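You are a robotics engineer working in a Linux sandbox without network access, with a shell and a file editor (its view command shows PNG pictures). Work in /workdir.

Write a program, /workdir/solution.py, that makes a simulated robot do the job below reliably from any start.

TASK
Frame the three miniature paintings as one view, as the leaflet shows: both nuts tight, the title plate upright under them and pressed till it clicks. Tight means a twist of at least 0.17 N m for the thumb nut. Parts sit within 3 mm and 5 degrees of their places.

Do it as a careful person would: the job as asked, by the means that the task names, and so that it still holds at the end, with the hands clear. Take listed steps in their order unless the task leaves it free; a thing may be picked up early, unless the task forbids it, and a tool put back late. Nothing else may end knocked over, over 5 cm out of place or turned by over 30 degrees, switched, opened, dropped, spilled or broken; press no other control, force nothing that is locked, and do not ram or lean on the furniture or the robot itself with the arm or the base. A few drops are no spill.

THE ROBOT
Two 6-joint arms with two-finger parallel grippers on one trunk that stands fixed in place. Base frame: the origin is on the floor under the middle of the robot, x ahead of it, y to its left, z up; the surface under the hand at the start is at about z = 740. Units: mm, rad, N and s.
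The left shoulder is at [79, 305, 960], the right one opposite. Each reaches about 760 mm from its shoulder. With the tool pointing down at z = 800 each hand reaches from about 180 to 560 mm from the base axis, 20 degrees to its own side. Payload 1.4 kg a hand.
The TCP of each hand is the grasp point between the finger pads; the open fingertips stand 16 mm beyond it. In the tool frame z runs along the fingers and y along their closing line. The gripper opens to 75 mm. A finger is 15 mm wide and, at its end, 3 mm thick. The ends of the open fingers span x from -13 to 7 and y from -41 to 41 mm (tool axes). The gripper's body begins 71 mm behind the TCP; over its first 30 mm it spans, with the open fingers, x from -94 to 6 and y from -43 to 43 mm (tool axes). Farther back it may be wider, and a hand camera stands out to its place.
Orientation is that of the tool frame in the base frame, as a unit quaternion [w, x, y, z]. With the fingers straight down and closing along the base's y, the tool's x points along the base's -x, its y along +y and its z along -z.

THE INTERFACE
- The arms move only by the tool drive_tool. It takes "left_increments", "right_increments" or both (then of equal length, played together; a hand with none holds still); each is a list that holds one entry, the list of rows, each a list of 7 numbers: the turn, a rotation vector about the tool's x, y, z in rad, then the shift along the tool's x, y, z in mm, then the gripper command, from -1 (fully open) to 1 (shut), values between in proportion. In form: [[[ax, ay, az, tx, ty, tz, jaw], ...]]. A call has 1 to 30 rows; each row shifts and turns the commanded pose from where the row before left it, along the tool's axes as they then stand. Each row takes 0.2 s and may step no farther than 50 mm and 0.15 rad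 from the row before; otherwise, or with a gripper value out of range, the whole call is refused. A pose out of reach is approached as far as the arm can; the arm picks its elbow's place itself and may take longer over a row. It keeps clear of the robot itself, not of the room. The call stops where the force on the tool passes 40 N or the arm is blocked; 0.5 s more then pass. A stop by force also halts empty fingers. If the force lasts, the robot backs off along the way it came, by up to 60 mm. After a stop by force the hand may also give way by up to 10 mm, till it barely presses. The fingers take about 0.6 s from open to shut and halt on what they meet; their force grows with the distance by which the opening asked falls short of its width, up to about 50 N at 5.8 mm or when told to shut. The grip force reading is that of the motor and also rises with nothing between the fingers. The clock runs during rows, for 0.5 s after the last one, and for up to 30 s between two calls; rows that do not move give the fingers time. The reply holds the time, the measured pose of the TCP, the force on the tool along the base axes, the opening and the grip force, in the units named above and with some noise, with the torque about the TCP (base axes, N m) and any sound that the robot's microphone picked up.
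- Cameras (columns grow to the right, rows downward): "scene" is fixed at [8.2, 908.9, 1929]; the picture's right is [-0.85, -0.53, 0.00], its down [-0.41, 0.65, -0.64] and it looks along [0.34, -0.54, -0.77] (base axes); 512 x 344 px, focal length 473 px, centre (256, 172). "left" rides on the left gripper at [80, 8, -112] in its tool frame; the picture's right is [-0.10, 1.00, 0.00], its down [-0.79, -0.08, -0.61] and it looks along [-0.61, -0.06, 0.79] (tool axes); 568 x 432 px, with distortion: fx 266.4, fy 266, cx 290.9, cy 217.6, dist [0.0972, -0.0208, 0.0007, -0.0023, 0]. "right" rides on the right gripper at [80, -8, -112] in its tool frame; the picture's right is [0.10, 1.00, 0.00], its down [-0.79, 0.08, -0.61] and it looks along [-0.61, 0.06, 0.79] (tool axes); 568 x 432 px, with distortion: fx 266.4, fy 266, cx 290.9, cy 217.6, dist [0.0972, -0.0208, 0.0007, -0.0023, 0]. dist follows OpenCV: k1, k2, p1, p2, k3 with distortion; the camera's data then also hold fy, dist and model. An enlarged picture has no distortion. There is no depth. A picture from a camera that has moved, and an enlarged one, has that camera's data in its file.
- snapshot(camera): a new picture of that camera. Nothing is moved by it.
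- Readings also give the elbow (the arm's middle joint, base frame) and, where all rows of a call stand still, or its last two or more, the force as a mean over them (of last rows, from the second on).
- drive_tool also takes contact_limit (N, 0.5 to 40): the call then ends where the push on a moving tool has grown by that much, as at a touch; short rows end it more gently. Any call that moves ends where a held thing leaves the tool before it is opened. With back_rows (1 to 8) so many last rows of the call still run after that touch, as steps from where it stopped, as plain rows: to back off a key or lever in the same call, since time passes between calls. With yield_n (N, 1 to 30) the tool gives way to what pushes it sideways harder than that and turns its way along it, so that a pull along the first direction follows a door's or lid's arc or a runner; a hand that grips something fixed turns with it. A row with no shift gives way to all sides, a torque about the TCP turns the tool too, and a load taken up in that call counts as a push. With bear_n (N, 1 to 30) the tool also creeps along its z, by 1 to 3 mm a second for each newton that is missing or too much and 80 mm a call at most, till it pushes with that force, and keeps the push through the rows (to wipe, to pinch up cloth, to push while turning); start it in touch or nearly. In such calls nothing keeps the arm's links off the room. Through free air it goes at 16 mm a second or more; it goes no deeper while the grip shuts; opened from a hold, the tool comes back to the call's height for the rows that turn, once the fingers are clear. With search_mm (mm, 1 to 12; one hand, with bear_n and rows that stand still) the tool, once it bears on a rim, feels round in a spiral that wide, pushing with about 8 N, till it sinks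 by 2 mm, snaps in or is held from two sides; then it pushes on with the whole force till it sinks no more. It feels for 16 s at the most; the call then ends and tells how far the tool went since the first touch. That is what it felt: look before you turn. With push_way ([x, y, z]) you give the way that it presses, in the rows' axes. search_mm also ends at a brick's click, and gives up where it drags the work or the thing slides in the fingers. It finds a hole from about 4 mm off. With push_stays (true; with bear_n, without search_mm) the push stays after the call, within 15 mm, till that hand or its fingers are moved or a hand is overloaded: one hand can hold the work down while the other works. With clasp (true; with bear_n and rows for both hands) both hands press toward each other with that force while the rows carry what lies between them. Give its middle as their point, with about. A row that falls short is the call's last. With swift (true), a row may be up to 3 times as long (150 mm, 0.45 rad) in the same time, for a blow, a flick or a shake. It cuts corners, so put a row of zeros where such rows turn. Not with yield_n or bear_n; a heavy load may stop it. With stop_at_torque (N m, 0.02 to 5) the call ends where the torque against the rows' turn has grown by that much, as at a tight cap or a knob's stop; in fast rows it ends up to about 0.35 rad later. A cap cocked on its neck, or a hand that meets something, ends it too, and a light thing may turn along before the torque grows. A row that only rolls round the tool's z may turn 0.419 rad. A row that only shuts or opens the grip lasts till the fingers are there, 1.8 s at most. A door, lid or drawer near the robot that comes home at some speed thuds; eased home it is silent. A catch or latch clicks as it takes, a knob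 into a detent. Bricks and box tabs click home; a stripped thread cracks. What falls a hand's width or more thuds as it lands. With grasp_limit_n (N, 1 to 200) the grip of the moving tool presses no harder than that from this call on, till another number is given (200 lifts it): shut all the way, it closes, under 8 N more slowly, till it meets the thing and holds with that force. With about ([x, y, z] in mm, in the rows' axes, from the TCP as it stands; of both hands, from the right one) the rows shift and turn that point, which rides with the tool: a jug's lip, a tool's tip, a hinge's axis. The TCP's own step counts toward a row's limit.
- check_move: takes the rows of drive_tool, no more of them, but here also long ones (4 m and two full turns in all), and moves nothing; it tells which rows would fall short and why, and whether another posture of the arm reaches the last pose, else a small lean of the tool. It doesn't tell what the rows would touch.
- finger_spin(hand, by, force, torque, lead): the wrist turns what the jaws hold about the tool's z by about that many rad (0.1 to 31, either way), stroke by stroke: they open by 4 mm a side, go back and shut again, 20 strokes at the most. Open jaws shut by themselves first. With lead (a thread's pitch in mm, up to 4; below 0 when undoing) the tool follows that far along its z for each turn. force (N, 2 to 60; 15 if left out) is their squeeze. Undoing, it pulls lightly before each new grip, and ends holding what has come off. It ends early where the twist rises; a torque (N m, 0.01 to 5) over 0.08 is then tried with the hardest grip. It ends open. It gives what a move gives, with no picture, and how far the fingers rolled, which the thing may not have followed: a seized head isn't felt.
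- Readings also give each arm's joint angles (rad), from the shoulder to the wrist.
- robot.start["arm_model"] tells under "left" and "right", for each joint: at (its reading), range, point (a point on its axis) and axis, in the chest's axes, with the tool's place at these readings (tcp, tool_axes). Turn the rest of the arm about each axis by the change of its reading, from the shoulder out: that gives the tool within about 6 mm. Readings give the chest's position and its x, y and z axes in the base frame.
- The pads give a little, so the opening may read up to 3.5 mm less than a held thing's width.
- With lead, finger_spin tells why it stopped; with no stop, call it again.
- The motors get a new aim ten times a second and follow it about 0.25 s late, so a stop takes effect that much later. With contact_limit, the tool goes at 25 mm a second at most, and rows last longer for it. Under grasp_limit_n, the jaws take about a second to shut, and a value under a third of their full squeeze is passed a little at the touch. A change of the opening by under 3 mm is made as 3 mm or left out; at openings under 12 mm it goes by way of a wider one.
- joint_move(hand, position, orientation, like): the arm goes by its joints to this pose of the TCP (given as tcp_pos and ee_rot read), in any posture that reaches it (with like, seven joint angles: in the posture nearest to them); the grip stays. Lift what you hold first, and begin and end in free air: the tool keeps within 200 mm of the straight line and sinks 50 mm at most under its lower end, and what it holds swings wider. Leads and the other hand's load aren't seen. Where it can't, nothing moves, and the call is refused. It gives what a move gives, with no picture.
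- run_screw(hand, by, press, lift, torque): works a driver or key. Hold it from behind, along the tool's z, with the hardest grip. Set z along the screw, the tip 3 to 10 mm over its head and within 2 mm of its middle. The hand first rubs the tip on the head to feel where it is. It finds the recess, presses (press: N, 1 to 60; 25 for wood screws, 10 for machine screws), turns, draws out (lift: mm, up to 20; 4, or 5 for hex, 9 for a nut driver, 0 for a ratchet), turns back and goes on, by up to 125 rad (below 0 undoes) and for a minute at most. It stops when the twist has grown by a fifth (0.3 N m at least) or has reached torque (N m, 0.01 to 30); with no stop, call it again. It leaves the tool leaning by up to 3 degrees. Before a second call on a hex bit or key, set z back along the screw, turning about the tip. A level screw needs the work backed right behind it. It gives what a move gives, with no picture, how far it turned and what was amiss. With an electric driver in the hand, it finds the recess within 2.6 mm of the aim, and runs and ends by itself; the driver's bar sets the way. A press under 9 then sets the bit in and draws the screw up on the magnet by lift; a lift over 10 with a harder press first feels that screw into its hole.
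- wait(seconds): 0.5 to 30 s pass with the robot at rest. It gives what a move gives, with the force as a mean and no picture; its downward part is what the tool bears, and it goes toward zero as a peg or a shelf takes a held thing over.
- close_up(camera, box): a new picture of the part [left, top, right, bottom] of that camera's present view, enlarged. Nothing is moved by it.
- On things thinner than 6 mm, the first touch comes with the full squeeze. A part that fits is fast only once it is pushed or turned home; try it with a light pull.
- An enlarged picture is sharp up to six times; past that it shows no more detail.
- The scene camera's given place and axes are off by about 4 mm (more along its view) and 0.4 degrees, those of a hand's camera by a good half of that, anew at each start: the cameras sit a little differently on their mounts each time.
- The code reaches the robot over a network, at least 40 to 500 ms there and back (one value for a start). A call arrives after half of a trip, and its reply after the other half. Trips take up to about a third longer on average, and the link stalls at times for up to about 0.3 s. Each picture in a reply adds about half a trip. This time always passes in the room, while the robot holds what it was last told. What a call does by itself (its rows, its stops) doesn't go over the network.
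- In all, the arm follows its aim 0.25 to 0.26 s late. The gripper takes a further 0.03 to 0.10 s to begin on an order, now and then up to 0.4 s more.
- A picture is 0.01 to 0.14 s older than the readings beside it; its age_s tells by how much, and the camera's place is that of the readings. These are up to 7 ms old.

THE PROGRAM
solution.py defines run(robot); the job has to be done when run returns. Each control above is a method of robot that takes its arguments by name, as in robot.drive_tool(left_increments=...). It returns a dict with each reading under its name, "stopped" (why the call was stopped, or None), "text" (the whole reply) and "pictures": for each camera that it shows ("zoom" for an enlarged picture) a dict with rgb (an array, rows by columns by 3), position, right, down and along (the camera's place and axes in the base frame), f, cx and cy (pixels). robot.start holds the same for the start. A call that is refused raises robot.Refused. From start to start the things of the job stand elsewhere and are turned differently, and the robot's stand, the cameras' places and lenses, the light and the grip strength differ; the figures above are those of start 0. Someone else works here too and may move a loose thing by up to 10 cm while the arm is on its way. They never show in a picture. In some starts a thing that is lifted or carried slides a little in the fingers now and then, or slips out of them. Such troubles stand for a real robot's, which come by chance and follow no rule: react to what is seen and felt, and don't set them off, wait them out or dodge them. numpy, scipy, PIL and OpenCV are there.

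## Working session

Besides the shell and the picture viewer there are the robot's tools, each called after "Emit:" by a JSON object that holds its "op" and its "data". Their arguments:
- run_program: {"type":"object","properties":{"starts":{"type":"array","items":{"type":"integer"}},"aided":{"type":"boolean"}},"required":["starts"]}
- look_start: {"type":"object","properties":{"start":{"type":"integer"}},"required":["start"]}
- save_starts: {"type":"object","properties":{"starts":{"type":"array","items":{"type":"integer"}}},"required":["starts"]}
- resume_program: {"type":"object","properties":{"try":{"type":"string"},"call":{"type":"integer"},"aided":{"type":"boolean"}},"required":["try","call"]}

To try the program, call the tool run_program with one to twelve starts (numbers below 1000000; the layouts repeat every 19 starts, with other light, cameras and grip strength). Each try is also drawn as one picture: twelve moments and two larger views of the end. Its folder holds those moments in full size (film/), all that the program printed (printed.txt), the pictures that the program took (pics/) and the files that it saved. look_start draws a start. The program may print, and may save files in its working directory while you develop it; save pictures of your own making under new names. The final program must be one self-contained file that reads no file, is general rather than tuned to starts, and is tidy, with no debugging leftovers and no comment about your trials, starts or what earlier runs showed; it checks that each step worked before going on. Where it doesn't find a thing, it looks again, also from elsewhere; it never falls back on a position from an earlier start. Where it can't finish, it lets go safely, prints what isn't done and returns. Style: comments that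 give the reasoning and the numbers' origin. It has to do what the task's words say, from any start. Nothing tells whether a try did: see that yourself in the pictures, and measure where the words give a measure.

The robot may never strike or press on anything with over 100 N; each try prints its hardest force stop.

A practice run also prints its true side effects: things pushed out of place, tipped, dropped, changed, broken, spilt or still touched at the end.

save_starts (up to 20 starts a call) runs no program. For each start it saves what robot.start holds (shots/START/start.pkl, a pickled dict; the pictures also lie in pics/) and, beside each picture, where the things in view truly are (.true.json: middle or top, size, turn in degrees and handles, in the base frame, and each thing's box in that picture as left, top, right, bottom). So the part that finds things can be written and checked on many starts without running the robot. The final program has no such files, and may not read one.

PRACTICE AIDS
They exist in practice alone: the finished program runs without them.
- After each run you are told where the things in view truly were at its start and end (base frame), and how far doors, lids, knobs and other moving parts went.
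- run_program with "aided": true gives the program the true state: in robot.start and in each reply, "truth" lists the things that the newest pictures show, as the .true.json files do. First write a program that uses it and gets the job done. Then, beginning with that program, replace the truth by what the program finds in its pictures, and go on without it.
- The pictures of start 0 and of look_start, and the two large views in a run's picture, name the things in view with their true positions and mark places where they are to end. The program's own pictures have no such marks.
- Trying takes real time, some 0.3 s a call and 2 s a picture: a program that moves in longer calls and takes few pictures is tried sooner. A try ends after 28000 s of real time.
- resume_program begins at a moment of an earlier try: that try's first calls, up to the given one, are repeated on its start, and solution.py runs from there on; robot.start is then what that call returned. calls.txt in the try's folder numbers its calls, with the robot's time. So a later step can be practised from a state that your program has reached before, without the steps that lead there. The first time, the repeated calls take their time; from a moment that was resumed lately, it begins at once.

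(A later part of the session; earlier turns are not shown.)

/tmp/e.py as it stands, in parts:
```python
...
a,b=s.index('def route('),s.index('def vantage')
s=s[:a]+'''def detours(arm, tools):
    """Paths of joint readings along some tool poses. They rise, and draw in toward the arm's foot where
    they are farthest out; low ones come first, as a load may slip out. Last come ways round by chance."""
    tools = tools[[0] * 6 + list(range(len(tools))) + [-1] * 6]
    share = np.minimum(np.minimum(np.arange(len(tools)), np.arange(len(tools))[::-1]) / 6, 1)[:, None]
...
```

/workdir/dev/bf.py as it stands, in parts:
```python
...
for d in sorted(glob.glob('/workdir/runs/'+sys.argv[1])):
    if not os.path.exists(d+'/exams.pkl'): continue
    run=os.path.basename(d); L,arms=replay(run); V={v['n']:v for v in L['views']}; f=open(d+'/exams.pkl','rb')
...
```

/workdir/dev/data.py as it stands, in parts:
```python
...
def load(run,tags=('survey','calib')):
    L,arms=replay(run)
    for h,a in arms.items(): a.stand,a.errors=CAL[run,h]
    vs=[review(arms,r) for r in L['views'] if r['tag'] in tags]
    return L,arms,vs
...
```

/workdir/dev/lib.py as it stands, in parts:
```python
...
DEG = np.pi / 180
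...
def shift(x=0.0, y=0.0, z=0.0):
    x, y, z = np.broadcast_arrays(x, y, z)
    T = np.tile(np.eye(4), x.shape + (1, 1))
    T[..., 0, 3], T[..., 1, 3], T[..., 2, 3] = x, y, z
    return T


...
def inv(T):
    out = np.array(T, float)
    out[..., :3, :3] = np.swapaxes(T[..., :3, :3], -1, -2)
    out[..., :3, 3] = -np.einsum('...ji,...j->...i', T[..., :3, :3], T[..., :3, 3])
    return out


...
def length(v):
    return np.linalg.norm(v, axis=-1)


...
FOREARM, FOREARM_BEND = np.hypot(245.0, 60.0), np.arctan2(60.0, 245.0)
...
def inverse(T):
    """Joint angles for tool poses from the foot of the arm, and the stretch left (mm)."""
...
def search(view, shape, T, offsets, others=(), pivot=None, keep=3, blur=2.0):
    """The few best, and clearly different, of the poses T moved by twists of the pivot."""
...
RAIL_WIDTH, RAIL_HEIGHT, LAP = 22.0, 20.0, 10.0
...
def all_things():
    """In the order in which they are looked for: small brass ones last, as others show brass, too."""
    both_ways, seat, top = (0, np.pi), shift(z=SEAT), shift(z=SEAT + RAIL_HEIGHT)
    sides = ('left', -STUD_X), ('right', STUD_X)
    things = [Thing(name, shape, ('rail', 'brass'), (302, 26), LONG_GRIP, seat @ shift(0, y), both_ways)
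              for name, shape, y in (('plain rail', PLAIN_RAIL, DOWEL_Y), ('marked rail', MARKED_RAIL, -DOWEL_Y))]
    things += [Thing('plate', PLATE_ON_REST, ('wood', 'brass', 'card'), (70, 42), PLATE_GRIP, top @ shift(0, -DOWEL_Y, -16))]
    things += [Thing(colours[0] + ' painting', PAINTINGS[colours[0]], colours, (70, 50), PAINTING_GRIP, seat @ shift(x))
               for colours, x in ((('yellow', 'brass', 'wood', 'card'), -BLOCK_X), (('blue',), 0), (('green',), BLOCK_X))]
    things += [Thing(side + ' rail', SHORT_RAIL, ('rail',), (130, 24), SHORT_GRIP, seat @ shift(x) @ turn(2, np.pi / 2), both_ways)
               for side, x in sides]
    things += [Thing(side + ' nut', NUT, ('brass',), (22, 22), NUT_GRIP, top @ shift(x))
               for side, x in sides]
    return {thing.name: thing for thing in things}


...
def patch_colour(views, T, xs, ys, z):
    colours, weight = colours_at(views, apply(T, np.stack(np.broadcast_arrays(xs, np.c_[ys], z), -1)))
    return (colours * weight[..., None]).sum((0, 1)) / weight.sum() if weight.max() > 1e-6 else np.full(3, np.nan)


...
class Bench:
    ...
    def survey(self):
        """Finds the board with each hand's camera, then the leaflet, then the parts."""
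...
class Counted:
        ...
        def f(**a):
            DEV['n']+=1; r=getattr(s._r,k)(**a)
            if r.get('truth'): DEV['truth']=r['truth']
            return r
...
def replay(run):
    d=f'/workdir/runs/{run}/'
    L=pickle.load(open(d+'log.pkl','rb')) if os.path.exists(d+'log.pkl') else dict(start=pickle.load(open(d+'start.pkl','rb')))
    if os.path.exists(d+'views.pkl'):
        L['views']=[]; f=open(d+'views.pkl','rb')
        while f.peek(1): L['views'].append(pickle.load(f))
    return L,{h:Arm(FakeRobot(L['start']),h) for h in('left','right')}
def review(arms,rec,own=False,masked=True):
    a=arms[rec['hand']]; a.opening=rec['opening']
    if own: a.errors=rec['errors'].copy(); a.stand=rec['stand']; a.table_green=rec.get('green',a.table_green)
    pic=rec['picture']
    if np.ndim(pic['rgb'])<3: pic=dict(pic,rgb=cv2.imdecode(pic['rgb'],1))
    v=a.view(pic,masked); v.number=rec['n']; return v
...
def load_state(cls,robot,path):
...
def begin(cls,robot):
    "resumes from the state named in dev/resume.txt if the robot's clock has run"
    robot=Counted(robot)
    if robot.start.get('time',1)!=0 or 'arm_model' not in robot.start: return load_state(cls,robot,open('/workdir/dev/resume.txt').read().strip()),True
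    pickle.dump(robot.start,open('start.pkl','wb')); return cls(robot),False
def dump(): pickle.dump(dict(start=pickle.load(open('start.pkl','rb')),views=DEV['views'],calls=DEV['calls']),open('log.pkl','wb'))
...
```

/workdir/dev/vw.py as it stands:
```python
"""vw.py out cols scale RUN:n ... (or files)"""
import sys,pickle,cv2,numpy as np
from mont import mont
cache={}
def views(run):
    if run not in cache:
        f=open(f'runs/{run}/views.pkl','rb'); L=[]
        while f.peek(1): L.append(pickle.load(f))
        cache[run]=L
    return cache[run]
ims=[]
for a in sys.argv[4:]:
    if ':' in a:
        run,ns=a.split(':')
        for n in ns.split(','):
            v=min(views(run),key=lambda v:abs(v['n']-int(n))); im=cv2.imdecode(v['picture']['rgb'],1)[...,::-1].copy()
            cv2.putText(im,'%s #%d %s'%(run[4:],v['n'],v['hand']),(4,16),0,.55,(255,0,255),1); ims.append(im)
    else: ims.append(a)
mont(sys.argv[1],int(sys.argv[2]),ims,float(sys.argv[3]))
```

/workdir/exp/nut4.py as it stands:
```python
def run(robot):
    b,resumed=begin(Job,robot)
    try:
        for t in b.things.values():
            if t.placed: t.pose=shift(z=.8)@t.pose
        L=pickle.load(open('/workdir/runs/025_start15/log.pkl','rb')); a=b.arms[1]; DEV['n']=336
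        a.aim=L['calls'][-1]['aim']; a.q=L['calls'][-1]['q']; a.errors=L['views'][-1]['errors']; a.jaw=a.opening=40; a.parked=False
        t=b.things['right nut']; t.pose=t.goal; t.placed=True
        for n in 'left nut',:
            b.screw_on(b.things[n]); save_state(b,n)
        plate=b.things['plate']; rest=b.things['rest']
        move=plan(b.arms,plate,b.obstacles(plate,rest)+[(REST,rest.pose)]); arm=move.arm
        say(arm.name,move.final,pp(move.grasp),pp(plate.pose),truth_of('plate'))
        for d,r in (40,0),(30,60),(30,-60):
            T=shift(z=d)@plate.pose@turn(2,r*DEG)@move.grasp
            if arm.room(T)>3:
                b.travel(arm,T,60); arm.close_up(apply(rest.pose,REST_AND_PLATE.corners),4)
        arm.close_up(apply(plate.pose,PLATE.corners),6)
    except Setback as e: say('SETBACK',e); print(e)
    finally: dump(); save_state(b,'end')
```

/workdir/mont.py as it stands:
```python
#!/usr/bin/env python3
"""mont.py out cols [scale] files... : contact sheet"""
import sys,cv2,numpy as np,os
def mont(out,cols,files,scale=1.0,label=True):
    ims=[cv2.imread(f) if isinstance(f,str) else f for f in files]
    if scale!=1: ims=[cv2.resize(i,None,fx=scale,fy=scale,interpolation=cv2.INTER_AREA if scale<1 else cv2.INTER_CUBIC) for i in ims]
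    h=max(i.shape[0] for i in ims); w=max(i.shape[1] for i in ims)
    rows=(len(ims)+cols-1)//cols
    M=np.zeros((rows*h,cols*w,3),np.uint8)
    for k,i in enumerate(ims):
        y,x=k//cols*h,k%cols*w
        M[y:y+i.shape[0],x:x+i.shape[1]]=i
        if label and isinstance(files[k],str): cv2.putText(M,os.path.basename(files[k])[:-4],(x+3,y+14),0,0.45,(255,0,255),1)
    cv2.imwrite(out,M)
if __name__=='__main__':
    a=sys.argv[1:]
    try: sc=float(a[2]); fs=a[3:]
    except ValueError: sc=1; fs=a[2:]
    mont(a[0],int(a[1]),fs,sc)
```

```bash
cd /workdir; awk '/===== plain rail/{f=1} f' runs/036_start88/log.txt | cut -c1-210 | head -150
```

```text
 472 #143 ===== plain rail
 475 #143 PLAN plain rail ('left', False, '9.5', '[-94.4 -3.7 21.5 | -154.6 -18.2 -8.4]', '[-300.0 -140.0 0.1 | 0.0 0.0 140.0]')
 476 #143 DRAG plain rail left 4.7 [  9.18 -65.36   0.  ]
 476 #143 route 1 11.3
 481 #144 route 1 1.9
 487 #146 look plain rail 0.80 97 [0.2 0.6 -0.8 | 0.5 -0.0 -0.2]
 489 #147 arrive [0.52 0.38 5.55] 0.6
 491 #148 arrive [-0.11 -0.98 -2.09] 1.0
 497 #150 route 1 8.5
 504 #152 likely 0.76 [-414.5 161.3 0.0 | 0.0 0.0 23.9]
 504 #152 route 1 28.0
 510 #154 route 1 28.0
 536 #156 LIE plain rail 0.95 [-412.2 165.3 0.2 | -0.3 -0.1 -155.3] tilt 0 TRUE [ 2. -4. -0.] yaw -155.0 tilt 0 1.09(1.15,0) 1.08(1.15,0) 1.08(1.15,0) 1.07(1.15,0) 1.03(1.08,1)
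 536 #156 likely 0.21 [-314.5 231.3 0.0 | 0.0 0.0 37.2]
 536 #156 likely 0.18 [-559.5 71.3 0.0 | 0.0 0.0 37.2]
 536 #156 labels [-0.03   nan]
 538 #156 PLAN plain rail ('left', True, '5.7', '[111.4 1.1 21.1 | 168.8 44.4 -7.9]', '[0.0 54.1 15.4 | -3.0 0.0 180.0]')
 538 #156 route 1 20.8
 551 #158 look plain rail 0.66 124 [3.8 1.3 -0.8 | 0.1 -0.1 0.0]
 553 #159 arrive [2.06 0.35 4.08] 2.1
 555 #160 arrive [ 1.49 -0.78 -1.22] 1.7
 558 #162 gripped plain rail 21.4 [-0.18 -0.45 -0.31]
 563 #164 held 0.58 69 0 [-5.2 0.6 -0.3 | -0.0 -0.1 -0.2]
 563 #164 route 10 6.3
 575 #166 held 0.47 60 0 [-5.4 0.4 -0.7 | -0.5 -0.2 -0.2]
 578 #167 board 0.42 190 [-3.5 5.3 3.1 | 0.0 0.2 0.1] [190, 78]
 578 #167 to goal [-0.2 0.1 46.0 | -0.1 -0.4 0.1]
 582 #168 arrive [-0.68 -3.13 -3.67] 3.3
 586 #169 arrive [ 0.11 -1.68 -3.4 ] 1.9
 589 #170 arrive [-1.16 -1.18 -5.01] 2.0
 592 #171 held 0.47 59 0 [-5.7 0.5 -0.8 | -0.1 -0.2 -0.2]
 595 #172 board 0.48 244 [-1.7 5.6 1.3 | -0.3 -0.2 -0.1] [244, 126]
 595 #172 to goal [3.3 5.9 20.4 | 0.8 -0.4 0.0]
 599 #173 arrive [-0.91 -1.16 -3.71] 1.8
 602 #174 arrive [1.36 1.53 7.7 ] 2.1
 605 #175 arrive [-0.89 -2.7  -6.52] 2.9
 607 #176 held 0.45 58 0 [-5.8 0.8 -1.0 | -0.0 -0.3 -0.2]
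 610 #177 board 0.47 236 [-0.2 4.7 1.6 | -0.2 -0.1 -0.2] [236, 126]
 610 #177 to goal [2.0 3.2 20.0 | 0.5 -0.1 0.1]
 614 #178 arrive [-0.23 -0.33 -1.87] 0.5
 618 #179 arrive [-1.31  0.6  -2.  ] 1.6
 622 #180 arrive [-1.21 -2.23 -5.46] 2.8
 624 #181 held 0.45 57 0 [-5.9 1.0 -1.0 | 0.0 -0.3 -0.1]
 627 #182 board 0.48 233 [-1.8 4.9 2.2 | -0.1 -0.1 -0.1] [233, 120]
 627 #182 to goal [3.6 3.0 19.7 | 0.5 -0.2 0.1]
 631 #183 STOP left stopped in row 6 (left hand): the force on the tool passed its limit at 40 N (the readings are from after the stop); the commanded pose is now the measured one
 631 #183 TEXT ['stops so far: 1, the hardest at 40 N', 'stopped in row 6 (left hand): the force on the tool passed its limit at 40 N (the readings are from after the stop); the commanded pose is now the measur
 631 #183 SETBACK the plain rail cannot be brought over its place 
 631 #183 STATE setback
 632 #184 TEXT ['stops so far: 1, the hardest at 40 N']
 635 #185 TEXT ['stops so far: 1, the hardest at 40 N']
 637 #185 route 3 12.3
 644 #186 TEXT ['stops so far: 1, the hardest at 40 N']
 647 #187 TEXT ['stops so far: 1, the hardest at 40 N']
 647 #187 arrive [-0.08  6.64  2.66] 6.6
 650 #188 TEXT ['stops so far: 1, the hardest at 40 N']
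 650 #188 arrive [-1.32  0.57 -1.33] 1.4
 652 #189 TEXT ['stops so far: 1, the hardest at 40 N']
 654 #190 TEXT ['stops so far: 1, the hardest at 40 N']
 655 #191 TEXT ['stops so far: 1, the hardest at 40 N']
 656 #192 TEXT ['stops so far: 1, the hardest at 40 N']
 656 #192 route 1 28.0
 661 #193 TEXT ['stops so far: 1, the hardest at 40 N']
 661 #193 route 1 28.0
 665 #194 TEXT ['stops so far: 1, the hardest at 40 N']
 668 #195 likely 0.82 [-31.9 -133.2 0.0 | 0.0 0.0 0.0]
 668 #195 route 1 28.0
 671 #196 TEXT ['stops so far: 1, the hardest at 40 N']
 673 #197 route 1 28.0
 677 #198 TEXT ['stops so far: 1, the hardest at 40 N']
 681 #199 LIE plain rail 0.90 [-30.6 -132.1 0.1 | 0.2 0.0 -179.9] tilt 0 TRUE [ 1.  1. -0.] yaw -180.0 tilt 0 1.03(1.15,1) 1.02(1.15,0) 1.00(1.15,1) 0.99(1.15,0) 0.65(1.15,180)
 681 #199 likely 0.36 [-36.9 -108.2 0.0 | 0.0 0.0 164.7]
 681 #199 likely 0.25 [68.1 -108.2 0.0 | 0.0 0.0 13.3]
 681 #199 labels [0.22  nan]
 681 #199 route 1 17.6
 688 #200 TEXT ['stops so far: 1, the hardest at 40 N']
 691 #201 likely 0.19 [-6.9 -78.2 0.0 | 0.0 0.0 0.0]
 691 #201 likely 0.13 [-34.4 39.3 0.0 | 0.0 0.0 15.9]
 691 #201 likely 0.11 [128.1 -385.7 0.0 | 0.0 0.0 0.0]
 691 #201 route 1 28.0
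 696 #202 TEXT ['stops so far: 1, the hardest at 40 N']
 698 #203 likely 0.19 [-9.4 -80.7 0.0 | 0.0 0.0 0.0]
 698 #203 route 1 28.0
 704 #204 TEXT ['stops so far: 1, the hardest at 40 N']
 706 #205 route 1 28.0
 709 #206 TEXT ['stops so far: 1, the hardest at 40 N']
 710 #207 route 1 28.0
 713 #208 TEXT ['stops so far: 1, the hardest at 40 N']
 715 #209 route 1 28.0
 717 #210 TEXT ['stops so far: 1, the hardest at 40 N']
 719 #211 route 1 24.7
 721 #212 TEXT ['stops so far: 1, the hardest at 40 N']
 722 #213 route 1 23.7
 725 #214 TEXT ['stops so far: 1, the hardest at 40 N']
 728 #215 likely 0.23 [371.3 191.0 0.0 | 0.0 0.0 148.7]
 728 #215 route 1 28.0
 733 #216 TEXT ['stops so far: 1, the hardest at 40 N']
 734 #217 route 1 28.0
 737 #218 TEXT ['stops so far: 1, the hardest at 40 N']
 742 #219 LIE plain rail 0.82 [374.0 194.4 0.3 | -0.1 0.1 148.8] tilt 0 TRUE [ 1.  7. -0.] yaw -31.0 tilt 0 0.95(1.15,0) 0.94(1.15,0) 0.87(1.15,0) 0.86(1.15,0) 0.62(1.15,180)
 742 #219 likely 0.16 [-628.7 -371.5 0.0 | 0.0 0.0 175.3]
 742 #219 likely 0.15 [-698.7 -341.5 0.0 | 0.0 0.0 159.4]
 742 #219 labels [0.31  nan]
 742 #219 route 1 28.0
 748 #220 TEXT ['stops so far: 1, the hardest at 40 N']
 748 #220 route 1 28.0
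 750 #221 TEXT ['stops so far: 1, the hardest at 40 N']
 752 #222 route 1 28.0
 755 #223 TEXT ['stops so far: 1, the hardest at 40 N']
 756 #224 route 1 28.0
 759 #225 TEXT ['stops so far: 1, the hardest at 40 N']
 761 #226 route 1 28.0
 764 #227 TEXT ['stops so far: 1, the hardest at 40 N']
 765 #228 route 1 28.0
 767 #229 TEXT ['stops so far: 1, the hardest at 40 N']
 768 #230 route 1 28.0
 771 #231 TEXT ['stops so far: 1, the hardest at 40 N']
 775 #232 likely 0.58 [-38.7 -134.0 0.0 | 0.0 0.0 0.0]
 775 #232 likely 0.20 [-678.7 -119.0 0.0 | 0.0 0.0 93.0]
 775 #232 route 1 28.0
 780 #233 TEXT ['stops so far: 1, the hardest at 40 N']
 781 #234 route 3 8.9
 785 #235 TEXT ['stops so far: 1, the hardest at 40 N']
 789 #236 LIE plain rail 0.33 [-667.5 -126.8 11.1 | 90.0 0.0 -89.9] tilt 90 TRUE [648.  -4.  -1.] yaw -180.0 tilt 0 0.37(1.15,90) 0.36(1.15,90) 0.35(1.15,180) 0.35(1.15,0) 0.34(1.15,180)
 789 #236 likely 0.20 [-678.7 318.5 0.0 | 0.0 0.0 90.3]
 789 #236 route 1 15.9
 793 #237 TEXT ['stops so far: 1, the hardest at 40 N']
 794 #238 route 1 28.0
 800 #239 TEXT ['stops so far: 1, the hardest at 40 N']
 804 #240 LIE plain rail 0.34 [-656.8 303.8 11.1 | 90.0 -0.0 -90.1] tilt 90 TRUE [ 637. -435.   -1.] yaw -180.0 tilt 0 0.39(1.15,90) 0.38(1.15,90) 0.37(1.15,0) 0.36(1.15,0) 0.36(1.15,0)
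 804 #240 route 1 28.0
 809 #241 TEXT ['stops so far: 1, the hardest at 40 N']
 809 #241 route 1 28.0
 812 #242 TEXT ['stops so far: 1, the hardest at 40 N']
 813 #243 route 1 28.0
 816 #244 TEXT ['stops so far: 1, the hardest at 40 N']
 817 #245 route 1 28.0
 820 #246 TEXT ['stops so far: 1, the hardest at 40 N']
 821 #247 route 1 28.0
 824 #248 TEXT ['stops so far: 1, the hardest at 40 N']
 826 #249 route 1 14.7
 828 #250 TEXT ['stops so far: 1, the hardest at 40 N']
 830 #251 route 1 15.9
 832 #252 TEXT ['stops so far: 1, the hardest at 40 N']
 837 #253 likely 0.77 [-31.2 -131.5 0.0 | 0.0 0.0 0.0]
 837 #253 likely 0.33 [-56.2 -106.5 0.0 | 0.0 0.0 164.7]
 837 #253 route 1 28.0
 841 #254 TEXT ['stops so far: 1, the hardest at 40 N']
 843 #255 route 1 15.2
 846 #256 TEXT ['stops so far: 1, the hardest at 40 N']
```

```bash
cd /workdir && export OMP_NUM_THREADS=1 OPENBLAS_NUM_THREADS=1 && grep -h "labels" runs/03[156]*/log.txt | grep -v "nan nan" | awk '{print $4,$5,$6}' | tr '\n' ' '; cat > /tmp/t6.py <<'EOF'
import sys,glob; sys.path.insert(0,'/workdir/dev')
from lib import *
L,arms=replay('036_start88')
for c in L['calls']:
    if 165<=c['n']<=185:
        a=arms[c['hand']]
        print(c['n'],c['hand'],len(c['rows']),(c['q']/DEG).round(1),(inverse(inv(a.foot)@c['aim'])[0]/DEG).round(1),'%.1f'%inverse(inv(a.foot)@c['aim'])[1],c['reply'][c['hand']+'_force'],c['reply'][c['hand']+'_moment'])
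print(FOREARM_BEND/DEG)
EOF
./py /tmp/t6.py; ./py dev/vw.py /tmp/m.png 3 0.9 036_start88:197,199,217,219,167,182
```

```text
[0.47 nan]  [ 0.43 -0.15] [0.52 nan]  [0.45 nan]  [0.06 nan]  [-0.02 0.22]  [-0.01 0.25]  [ nan 0.33] [ 0.65 -0.12] [-0.01 0.44]  [-0. 0.42]  [-0. 0.48]  [-0.01 nan]  [-0. nan]  [-0.06 0.49]  [0.01 nan]  [-0.01 nan]  [0.02 0.6 ] [0.11 0.59]  [ nan 0.55] [ 0.25 -0.03] [-0.01 nan]  [-0.07 nan]  [ nan 0.27] [ nan 0.49] [-0. 0.47]  [0.05 0.47]  [-0.14 nan]  [nan 0.3]  [-0.02 0.25]  [nan 0.3]  [-0.01 0.43]  [-0.03 nan]  [-0.01 0.46]  [0.02 0.6 ] [-0.03 0.25]  [-0. 0.24]  [-0.02 nan]  [-0.03 nan]  [0.07 nan]  [ nan 0.42] [-0.14 0.57]  [0.11 0.26]  [0.1 0.22]  [ nan 0.32] [ nan 0.32] [ nan 0.32] [ nan 0.31] [ nan 0.32] [ nan 0.32] [ nan 0.32] [-0.01 0.35]  [ nan 0.32] [0.51 0.08]  [-0.17 nan]  [0. 0.28]  [-0.01 nan]  [0.01 0.63]  [-0.02 0.44]  [-0.04 nan]  [0.11 0.26]  [0.1 0.22]  [ nan 0.28] [ nan 0.45] [0.01 0.33]  [ nan 0.36] [0.01 0.63]  [0.01 0.41]  [0.01 nan]  [ nan 0.77] [-0.04 0.64]  [-0.06 nan]  [-0.17 nan]  [0.03 0.42]  [ nan 0.43] [-0.12 0.59]  [ nan 0.72] [-0.16 0.41]  [-0.01 nan]  [-0.02 0.6 ] [0. 0.26]  [-0.03 nan]  [0.22 nan]  [0.31 nan]  [-0.07 nan]  [0.21 nan]  [0.29 nan]  [0.24 nan]  [0.31 nan]  [0.23 nan]  [0.32 nan]  [0.22 nan]  [0.29 nan]  [0.22 nan]  [0.15 nan]  [0.44 nan]  [0.22 nan]  [0.45 nan]  [0.23 nan]  [0.45 nan]  [0.3 0. ] [0.01 nan]  165 left 23 [-26.3  69.   35.3  42.  -38.9 -56.1] [-26.2  69.9  34.8  43.  -39.2 -56.2] 8.7 [-11.8, 6.0, 0.3] [-0.09, -0.08, 0.15]
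168 left 7 [-26.3  71.7  36.3  40.9 -39.2 -56.1] [-26.1  71.4  36.6  40.1 -39.5 -56.2] 10.2 [0.0, 0.3, -0.8] [0.08, 0.01, 0.03]
169 left 7 [-26.3  71.6  36.6  40.2 -39.2 -56.3] [-26.   71.2  36.8  39.3 -39.8 -56.4] 10.4 [12.2, -5.0, -2.3] [0.0, 0.02, -0.02]
170 left 7 [-26.2  71.3  37.7  39.4 -39.2 -56.1] [-25.9  71.1  36.8  39.2 -40.  -56.3] 10.4 [5.0, -1.4, -1.1] [0.09, 0.03, -0.04]
173 left 7 [-26.2  73.2  33.5  41.  -39.  -55.9] [-25.9  72.9  33.1  40.4 -39.8 -56.1] 7.3 [2.6, -0.7, -0.8] [0.07, 0.03, 0.02]
174 left 7 [-26.1  73.5  31.   42.5 -39.4 -56. ] [-25.8  73.   32.4  40.7 -40.  -56.2] 6.8 [-1.5, 0.3, -0.1] [0.1, -0.05, 0.01]
175 left 6 [-26.1  73.2  34.3  40.4 -39.4 -56. ] [-25.8  72.9  33.7  39.8 -39.9 -56.3] 7.8 [-8.0, 1.9, -1.1] [0.09, -0.07, 0.02]
178 left 7 [-26.   75.   29.9  42.5 -39.4 -56.1] [-25.7  74.6  30.2  41.5 -39.9 -56.3] 5.3 [-4.7, 2.1, -0.9] [0.07, -0.02, 0.0]
179 left 7 [-26.   75.2  29.3  43.1 -39.  -56.1] [-25.8  74.6  29.7  42.  -39.7 -56.3] 5.0 [5.9, -2.4, -0.9] [0.09, 0.04, -0.02]
180 left 7 [-26.   74.9  30.7  42.3 -39.4 -56.2] [-25.8  74.5  29.8  41.9 -39.9 -56.3] 5.1 [6.9, -2.5, 0.1] [0.21, -0.01, 0.07]
183 left 7 [-25.9  75.3  28.5  44.4 -40.4 -56.4] [-25.9  77.7  23.3  45.2 -39.9 -56.3] 1.8 [-2.6, 0.8, -2.0] [0.17, -0.03, 0.05]
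184 left 1 [-25.9  75.9  28.4  45.1 -40.4 -56.4] [-25.9  75.3  28.5  44.4 -40.4 -56.4] 4.2 [-7.7, 4.1, -1.2] [0.07, 0.03, -0.04]
185 left 4 [-25.8  72.4  28.5  47.9 -39.5 -56.4] [-25.8  72.7  28.3  48.5 -40.4 -56.5] 4.1 [-3.4, 1.5, -1.5] [0.04, 0.0, 0.01]
13.760785111791238
```

View /tmp/m.png

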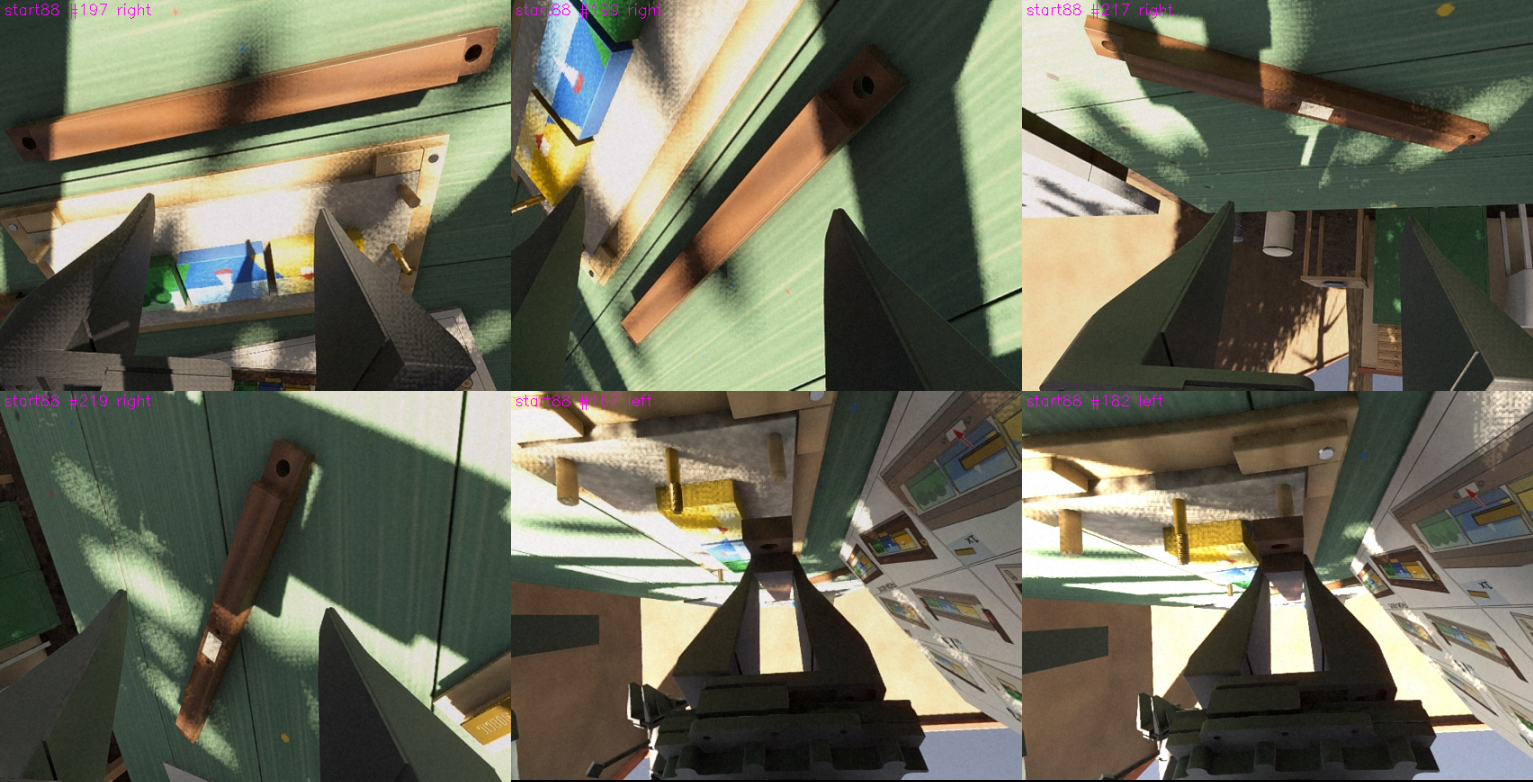

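```bash
cd /workdir && export OMP_NUM_THREADS=1 OPENBLAS_NUM_THREADS=1 && cat > /tmp/t7.py <<'EOF'
import sys,glob; sys.path.insert(0,'/workdir/dev')
from lib import *
import lib,os
class R: start=None
rows=[]
def step(views,T,xs): 
    return patch_colour(views, T, [-6,-3,0,3,6], [-3, 0, 3], RAIL_HEIGHT)-patch_colour(views, T, xs, [-3, 0, 3], RAIL_HEIGHT)
for d in sorted(glob.glob('/workdir/runs/03[156]_*')):
    s=glob.glob(d+'/state/*survey.pkl')
    if not s or not os.path.exists(d+'/log.pkl'): continue
    run=os.path.basename(d)
    os.chdir('/tmp'); b=load_state(Job,R(),s[0]); os.chdir('/workdir')
    n=int(os.path.basename(s[0])[:3])
    L,arms=replay(run); A={a.name:a for a in b.arms}
    st=np.array([inverse(inv(arms[c['hand']].foot)@c['aim'])[1] for c in L['calls']]); F=np.array([length(np.array(c['reply'][c['hand']+'_force'])) for c in L['calls']])
    print(run,'stretch<3:',[(c['n'],round(float(x),1),int(f)) for c,x,f in zip(L['calls'],st,F) if x<2.5][:12],flush=True)
    views=[review(A,rec) for rec in L['views'] if rec['n']<=n]
    for name in 'plain rail','marked rail':
        T=b.things[name].pose
        if T is not None: rows.append((run,0,name[0]=='m',step(views,T,[-45,-35,35,45]),step(views,T,[-30,-24,24,30])))
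    if os.path.exists(d+'/exams.pkl'):
        V={v['n']:v for v in L['views']}; f=open(d+'/exams.pkl','rb'); log=open(d+'/log.txt').read()
        while f.peek(1):
            e=pickle.load(f)
            m=re.search(r'#%d LIE (plain|marked) rail ([\d.]+) \[(.*?) \| (.*?)\] tilt (\d+)'%e['n'],log)
            if not m or float(m[2])<0.6 or int(m[5])>20: continue
            T=shift(*map(float,m[3].split())); T[:3,:3]=Rotation.from_euler('xyz',np.array(list(map(float,m[4].split())))*DEG).as_matrix()
            c=e['board']['centre']; near=min([t for t in e['truth'] if 'long' in t['name']],key=lambda t:length(np.array([c[1]-t['centre'][1],t['centre'][0]-c[0]])-T[:2,3]))
            vs=[review(arms,V[k],True) for k in e['views']]
            rows.append((run,e['n'],'marked' in near['name'],step(vs,T,[-45,-35,35,45]),step(vs,T,[-30,-24,24,30])))
pickle.dump(rows,open('/tmp/labels.pkl','wb'))
EOF
./py /tmp/t7.py
```

```text
031_start38 stretch<3: []
031_start39 stretch<3: []
031_start40 stretch<3: []
031_start41 stretch<3: []
031_start43 stretch<3: []
031_start45 stretch<3: []
031_start46 stretch<3: [(179, 2.0, 0), (180, 2.0, 0), (213, 0.1, 1), (214, 0.0, 1), (215, 0.0, 1), (317, 0.1, 4), (318, 0.0, 1), (319, 0.0, 3), (320, 0.0, 6), (321, 0.0, 3), (322, 0.4, 4), (323, 0.2, 6)]
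031_start47 stretch<3: []
031_start48 stretch<3: []
031_start49 stretch<3: []
031_start50 stretch<3: []
031_start56 stretch<3: []
035_start38 stretch<3: [(89, 2.3, 7)]
035_start40 stretch<3: [(181, 0.2, 3), (182, 0.3, 1), (183, 0.2, 5)]
035_start45 stretch<3: []
035_start46 stretch<3: []
035_start48 stretch<3: []
035_start50 stretch<3: []
035_start58 stretch<3: []
035_start59 stretch<3: [(218, 1.3, 10), (219, 0.4, 1), (222, 0.1, 3), (223, 0.0, 2), (224, 0.4, 6), (227, 1.6, 3), (229, 1.6, 7), (232, 0.0, 8), (233, 0.2, 1), (234, 0.2, 1), (235, 0.2, 2), (236, 0.0, 6)]
035_start61 stretch<3: []
035_start64 stretch<3: []
035_start70 stretch<3: []
035_start74 stretch<3: []
036_start45 stretch<3: []
036_start59 stretch<3: []
036_start62 stretch<3: []
036_start74 stretch<3: []
036_start76 stretch<3: [(87, 2.5, 2)]
036_start77 stretch<3: []
036_start78 stretch<3: [(206, 2.5, 6)]
036_start79 stretch<3: []
036_start85 stretch<3: []
036_start86 stretch<3: []
036_start88 stretch<3: [(183, 1.8, 3)]
036_start89 stretch<3: []
```

```bash
cd /workdir && export OMP_NUM_THREADS=1 OPENBLAS_NUM_THREADS=1 && cat > /tmp/t8.py <<'EOF'
import pickle,numpy as np
np.set_printoptions(precision=2,suppress=True,linewidth=170)
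rows=[r for r in pickle.load(open('/tmp/labels.pkl','rb')) if np.isfinite(r[3]).all()]
m=np.array([r[2] for r in rows]); close=np.array([r[1]>0 for r in rows]); print(len(rows),m.sum(),close.sum())
for k in 3,4:
    X=np.array([r[k] for r in rows])
    for w in [-1,0,1],[-0.9,0,1],[-0.8,0,1],[-0.7,0,1],[-0.6,0,1],[-.5,0,1],[-1,0.5,0.8],[-1,1,0.3]:
        v=X@w
        print(k,w,'survey plain',np.sort(v[~m&~close])[-3:],'marked',np.sort(v[m&~close])[:3],' close plain',np.sort(v[~m&close])[-3:],'marked',np.sort(v[m&close])[:3])
EOF
./py /tmp/t8.py; sed -n '/#208 /,/#240 /p' runs/035_start59/log.txt | cut -c1-170 | head -70; sed -n '/#176 /,/#190 /p' runs/035_start40/log.txt | cut -c1-170 | head -40
```

```text
118 61 48
3 [-1, 0, 1] survey plain [0.1  0.1  0.11] marked [0.22 0.22 0.22]  close plain [0.23 0.23 0.24] marked [0.16 0.28 0.29]
3 [-0.9, 0, 1] survey plain [0.08 0.09 0.09] marked [0.27 0.28 0.28]  close plain [0.12 0.12 0.13] marked [0.25 0.33 0.36]
3 [-0.8, 0, 1] survey plain [0.07 0.07 0.08] marked [0.33 0.33 0.33]  close plain [0.02 0.02 0.03] marked [0.34 0.39 0.42]
3 [-0.7, 0, 1] survey plain [0.05 0.05 0.06] marked [0.38 0.39 0.39]  close plain [0.02 0.02 0.09] marked [0.43 0.45 0.47]
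3 [-0.6, 0, 1] survey plain [0.05 0.05 0.11] marked [0.44 0.44 0.45]  close plain [0.04 0.04 0.16] marked [0.5  0.51 0.53]
3 [-0.5, 0, 1] survey plain [0.09 0.1  0.17] marked [0.5 0.5 0.5]  close plain [0.09 0.1  0.24] marked [0.55 0.56 0.6 ]
3 [-1, 0.5, 0.8] survey plain [0.06 0.06 0.07] marked [0.42 0.43 0.43]  close plain [0.02 0.03 0.11] marked [0.47 0.49 0.51]
3 [-1, 1, 0.3] survey plain [0.05 0.05 0.13] marked [0.4 0.4 0.4]  close plain [0.05 0.06 0.18] marked [0.44 0.45 0.46]
4 [-1, 0, 1] survey plain [0.05 0.08 0.11] marked [0.22 0.22 0.23]  close plain [0.26 0.27 0.27] marked [0.19 0.28 0.31]
4 [-0.9, 0, 1] survey plain [0.06 0.07 0.09] marked [0.27 0.28 0.28]  close plain [0.17 0.18 0.18] marked [0.28 0.34 0.37]
4 [-0.8, 0, 1] survey plain [0.06 0.06 0.08] marked [0.33 0.33 0.34]  close plain [0.08 0.09 0.09] marked [0.37 0.4  0.43]
4 [-0.7, 0, 1] survey plain [0.06 0.06 0.09] marked [0.39 0.39 0.4 ]  close plain [0.05 0.06 0.15] marked [0.47 0.47 0.49]
4 [-0.6, 0, 1] survey plain [0.07 0.08 0.12] marked [0.44 0.45 0.46]  close plain [0.07 0.09 0.22] marked [0.52 0.53 0.55]
4 [-0.5, 0, 1] survey plain [0.12 0.12 0.15] marked [0.5  0.5  0.51]  close plain [0.07 0.14 0.29] marked [0.55 0.59 0.61]
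4 [-1, 0.5, 0.8] survey plain [0.06 0.06 0.11] marked [0.43 0.43 0.44]  close plain [0.05 0.06 0.17] marked [0.5  0.51 0.53]
4 [-1, 1, 0.3] survey plain [0.07 0.07 0.12] marked [0.4  0.4  0.41]  close plain [0.06 0.08 0.21] marked [0.45 0.47 0.47]
 709 #208 arrive [0.75 1.46 2.41] 1.8
 711 #209 level 16.2 [ 0.49  4.29 20.78] [ 9.7 -4.3 -2.3]
 718 #210 swayed [-3.97  4.08 19.7 ] [ 1.4  0.3 -0.1]
 721 #211 level 10.7 [-0.56  5.67 21.55] [ 0.3 -0.3  0.4]
 728 #212 swayed [-0.99 -0.31 18.56] [ 8.  -3.4 -0.7]
 730 #213 felt 18.6 0 TRUE [ 0.   0.  21.2] yaw -90.0 tilt 6
 733 #215 held 0.57 74 0 [0.9 -1.0 -0.5 | 0.4 -0.0 -0.1]
 734 #216 board 0.38 174 [0.8 2.6 -0.2 | -0.1 0.2 -0.4] [174, 171]
 734 #216 to goal [0.1 7.2 34.1 | 0.9 -0.8 0.3]
 736 #217 arrive [-0.96  3.28  4.32] 4.4
 738 #218 arrive [-2.89 -1.72 -2.89] 3.7
 740 #219 arrive [2.69 0.82 4.81] 2.9
 742 #220 held 0.57 74 0 [0.8 -1.0 -0.1 | 0.4 -0.1 -0.1]
 744 #221 board 0.36 169 [-1.1 2.1 1.3 | -0.0 0.2 -0.4] [167, 169]
 744 #221 to goal [-0.1 4.7 30.1 | 0.5 -0.2 0.1]
 746 #222 arrive [-0.17  0.44  3.51] 0.6
 748 #223 arrive [1.34 2.62 2.12] 3.2
 751 #224 arrive [ 6.52  7.27 22.07] 10.5
 752 #225 held 0.53 69 0 [0.9 -0.8 -0.1 | 0.5 -0.1 0.0]
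 754 #226 board 0.25 103 [2.1 -2.0 1.1 | 3.0 0.4 0.2] [103, 48]
 754 #226 to goal [4.1 5.0 33.0 | 0.1 -0.3 0.2]
 756 #227 arrive [-0.88 -4.6  -9.35] 5.3
 759 #228 arrive [-0.25 -2.98 -2.1 ] 3.1
 761 #229 arrive [0.58 2.68 3.31] 3.3
 763 #230 held 0.56 73 0 [1.1 -0.9 0.1 | 0.5 -0.2 -0.0]
 765 #231 board 0.37 173 [0.2 2.5 0.0 | -0.1 0.1 -0.4] [173, 172]
 765 #231 to goal [1.9 2.0 29.0 | 0.5 -0.4 -0.2]
 767 #232 arrive [ 1.49  3.66 11.12] 4.1
 769 #233 arrive [0.44 0.25 0.67] 0.9
 771 #234 arrive [-1.09 -3.49 -2.6 ] 3.9
 774 #235 arrive [-2.2  -2.74 -4.62] 4.0
 776 #236 level 16.2 [ 3.94 10.06 42.62] [-3.   1.5  5.2]
 783 #237 swayed [-6.73 -7.38 25.57] [1.  1.2 0.2]
 784 #238 felt 25.6 1 TRUE [-7.  -5.  26.2] yaw -89.0 tilt 4
 787 #240 held 0.52 68 0 [1.0 -0.7 0.4 | 0.6 -0.4 0.1]
 595 #176 arrive [0.78 5.36 4.13] 5.6
 598 #177 arrive [-1.58 -5.89 -3.96] 6.2
 601 #178 arrive [1.02 0.87 2.8 ] 1.5
 604 #179 held 0.45 57 0 [0.9 1.2 1.5 | 0.3 -0.5 0.5]
 606 #180 board 0.52 241 [-0.5 1.8 1.5 | 0.2 -0.0 -0.1] [240, 241]
 606 #180 to goal [0.1 5.8 30.4 | 0.7 -0.9 0.7]
 610 #181 arrive [2.53 5.52 9.3 ] 6.3
 615 #182 arrive [-1.15  1.94 -6.2 ] 3.2
 620 #183 arrive [-0.46 -3.69 -4.27] 4.2
 623 #184 held 0.44 52 0 [0.3 1.6 0.4 | 0.3 0.1 0.8]
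 625 #185 board 0.52 231 [1.2 -2.8 -1.4 | -0.3 -0.1 0.2] [231, 230]
 625 #185 to goal [1.2 2.7 20.2 | -1.2 1.5 0.2]
 630 #186 arrive [ 4.32 10.67  7.76] 13.2
 635 #187 arrive [0.68 0.83 0.44] 1.2
 639 #188 arrive [1.3  0.83 1.15] 1.6
 641 #189 held 0.53 53 0 [-0.1 1.1 -4.4 | 0.6 2.8 0.8]
 643 #190 board 0.49 226 [2.3 0.6 -2.2 | -0.2 0.1 -0.0] [226, 223]
```

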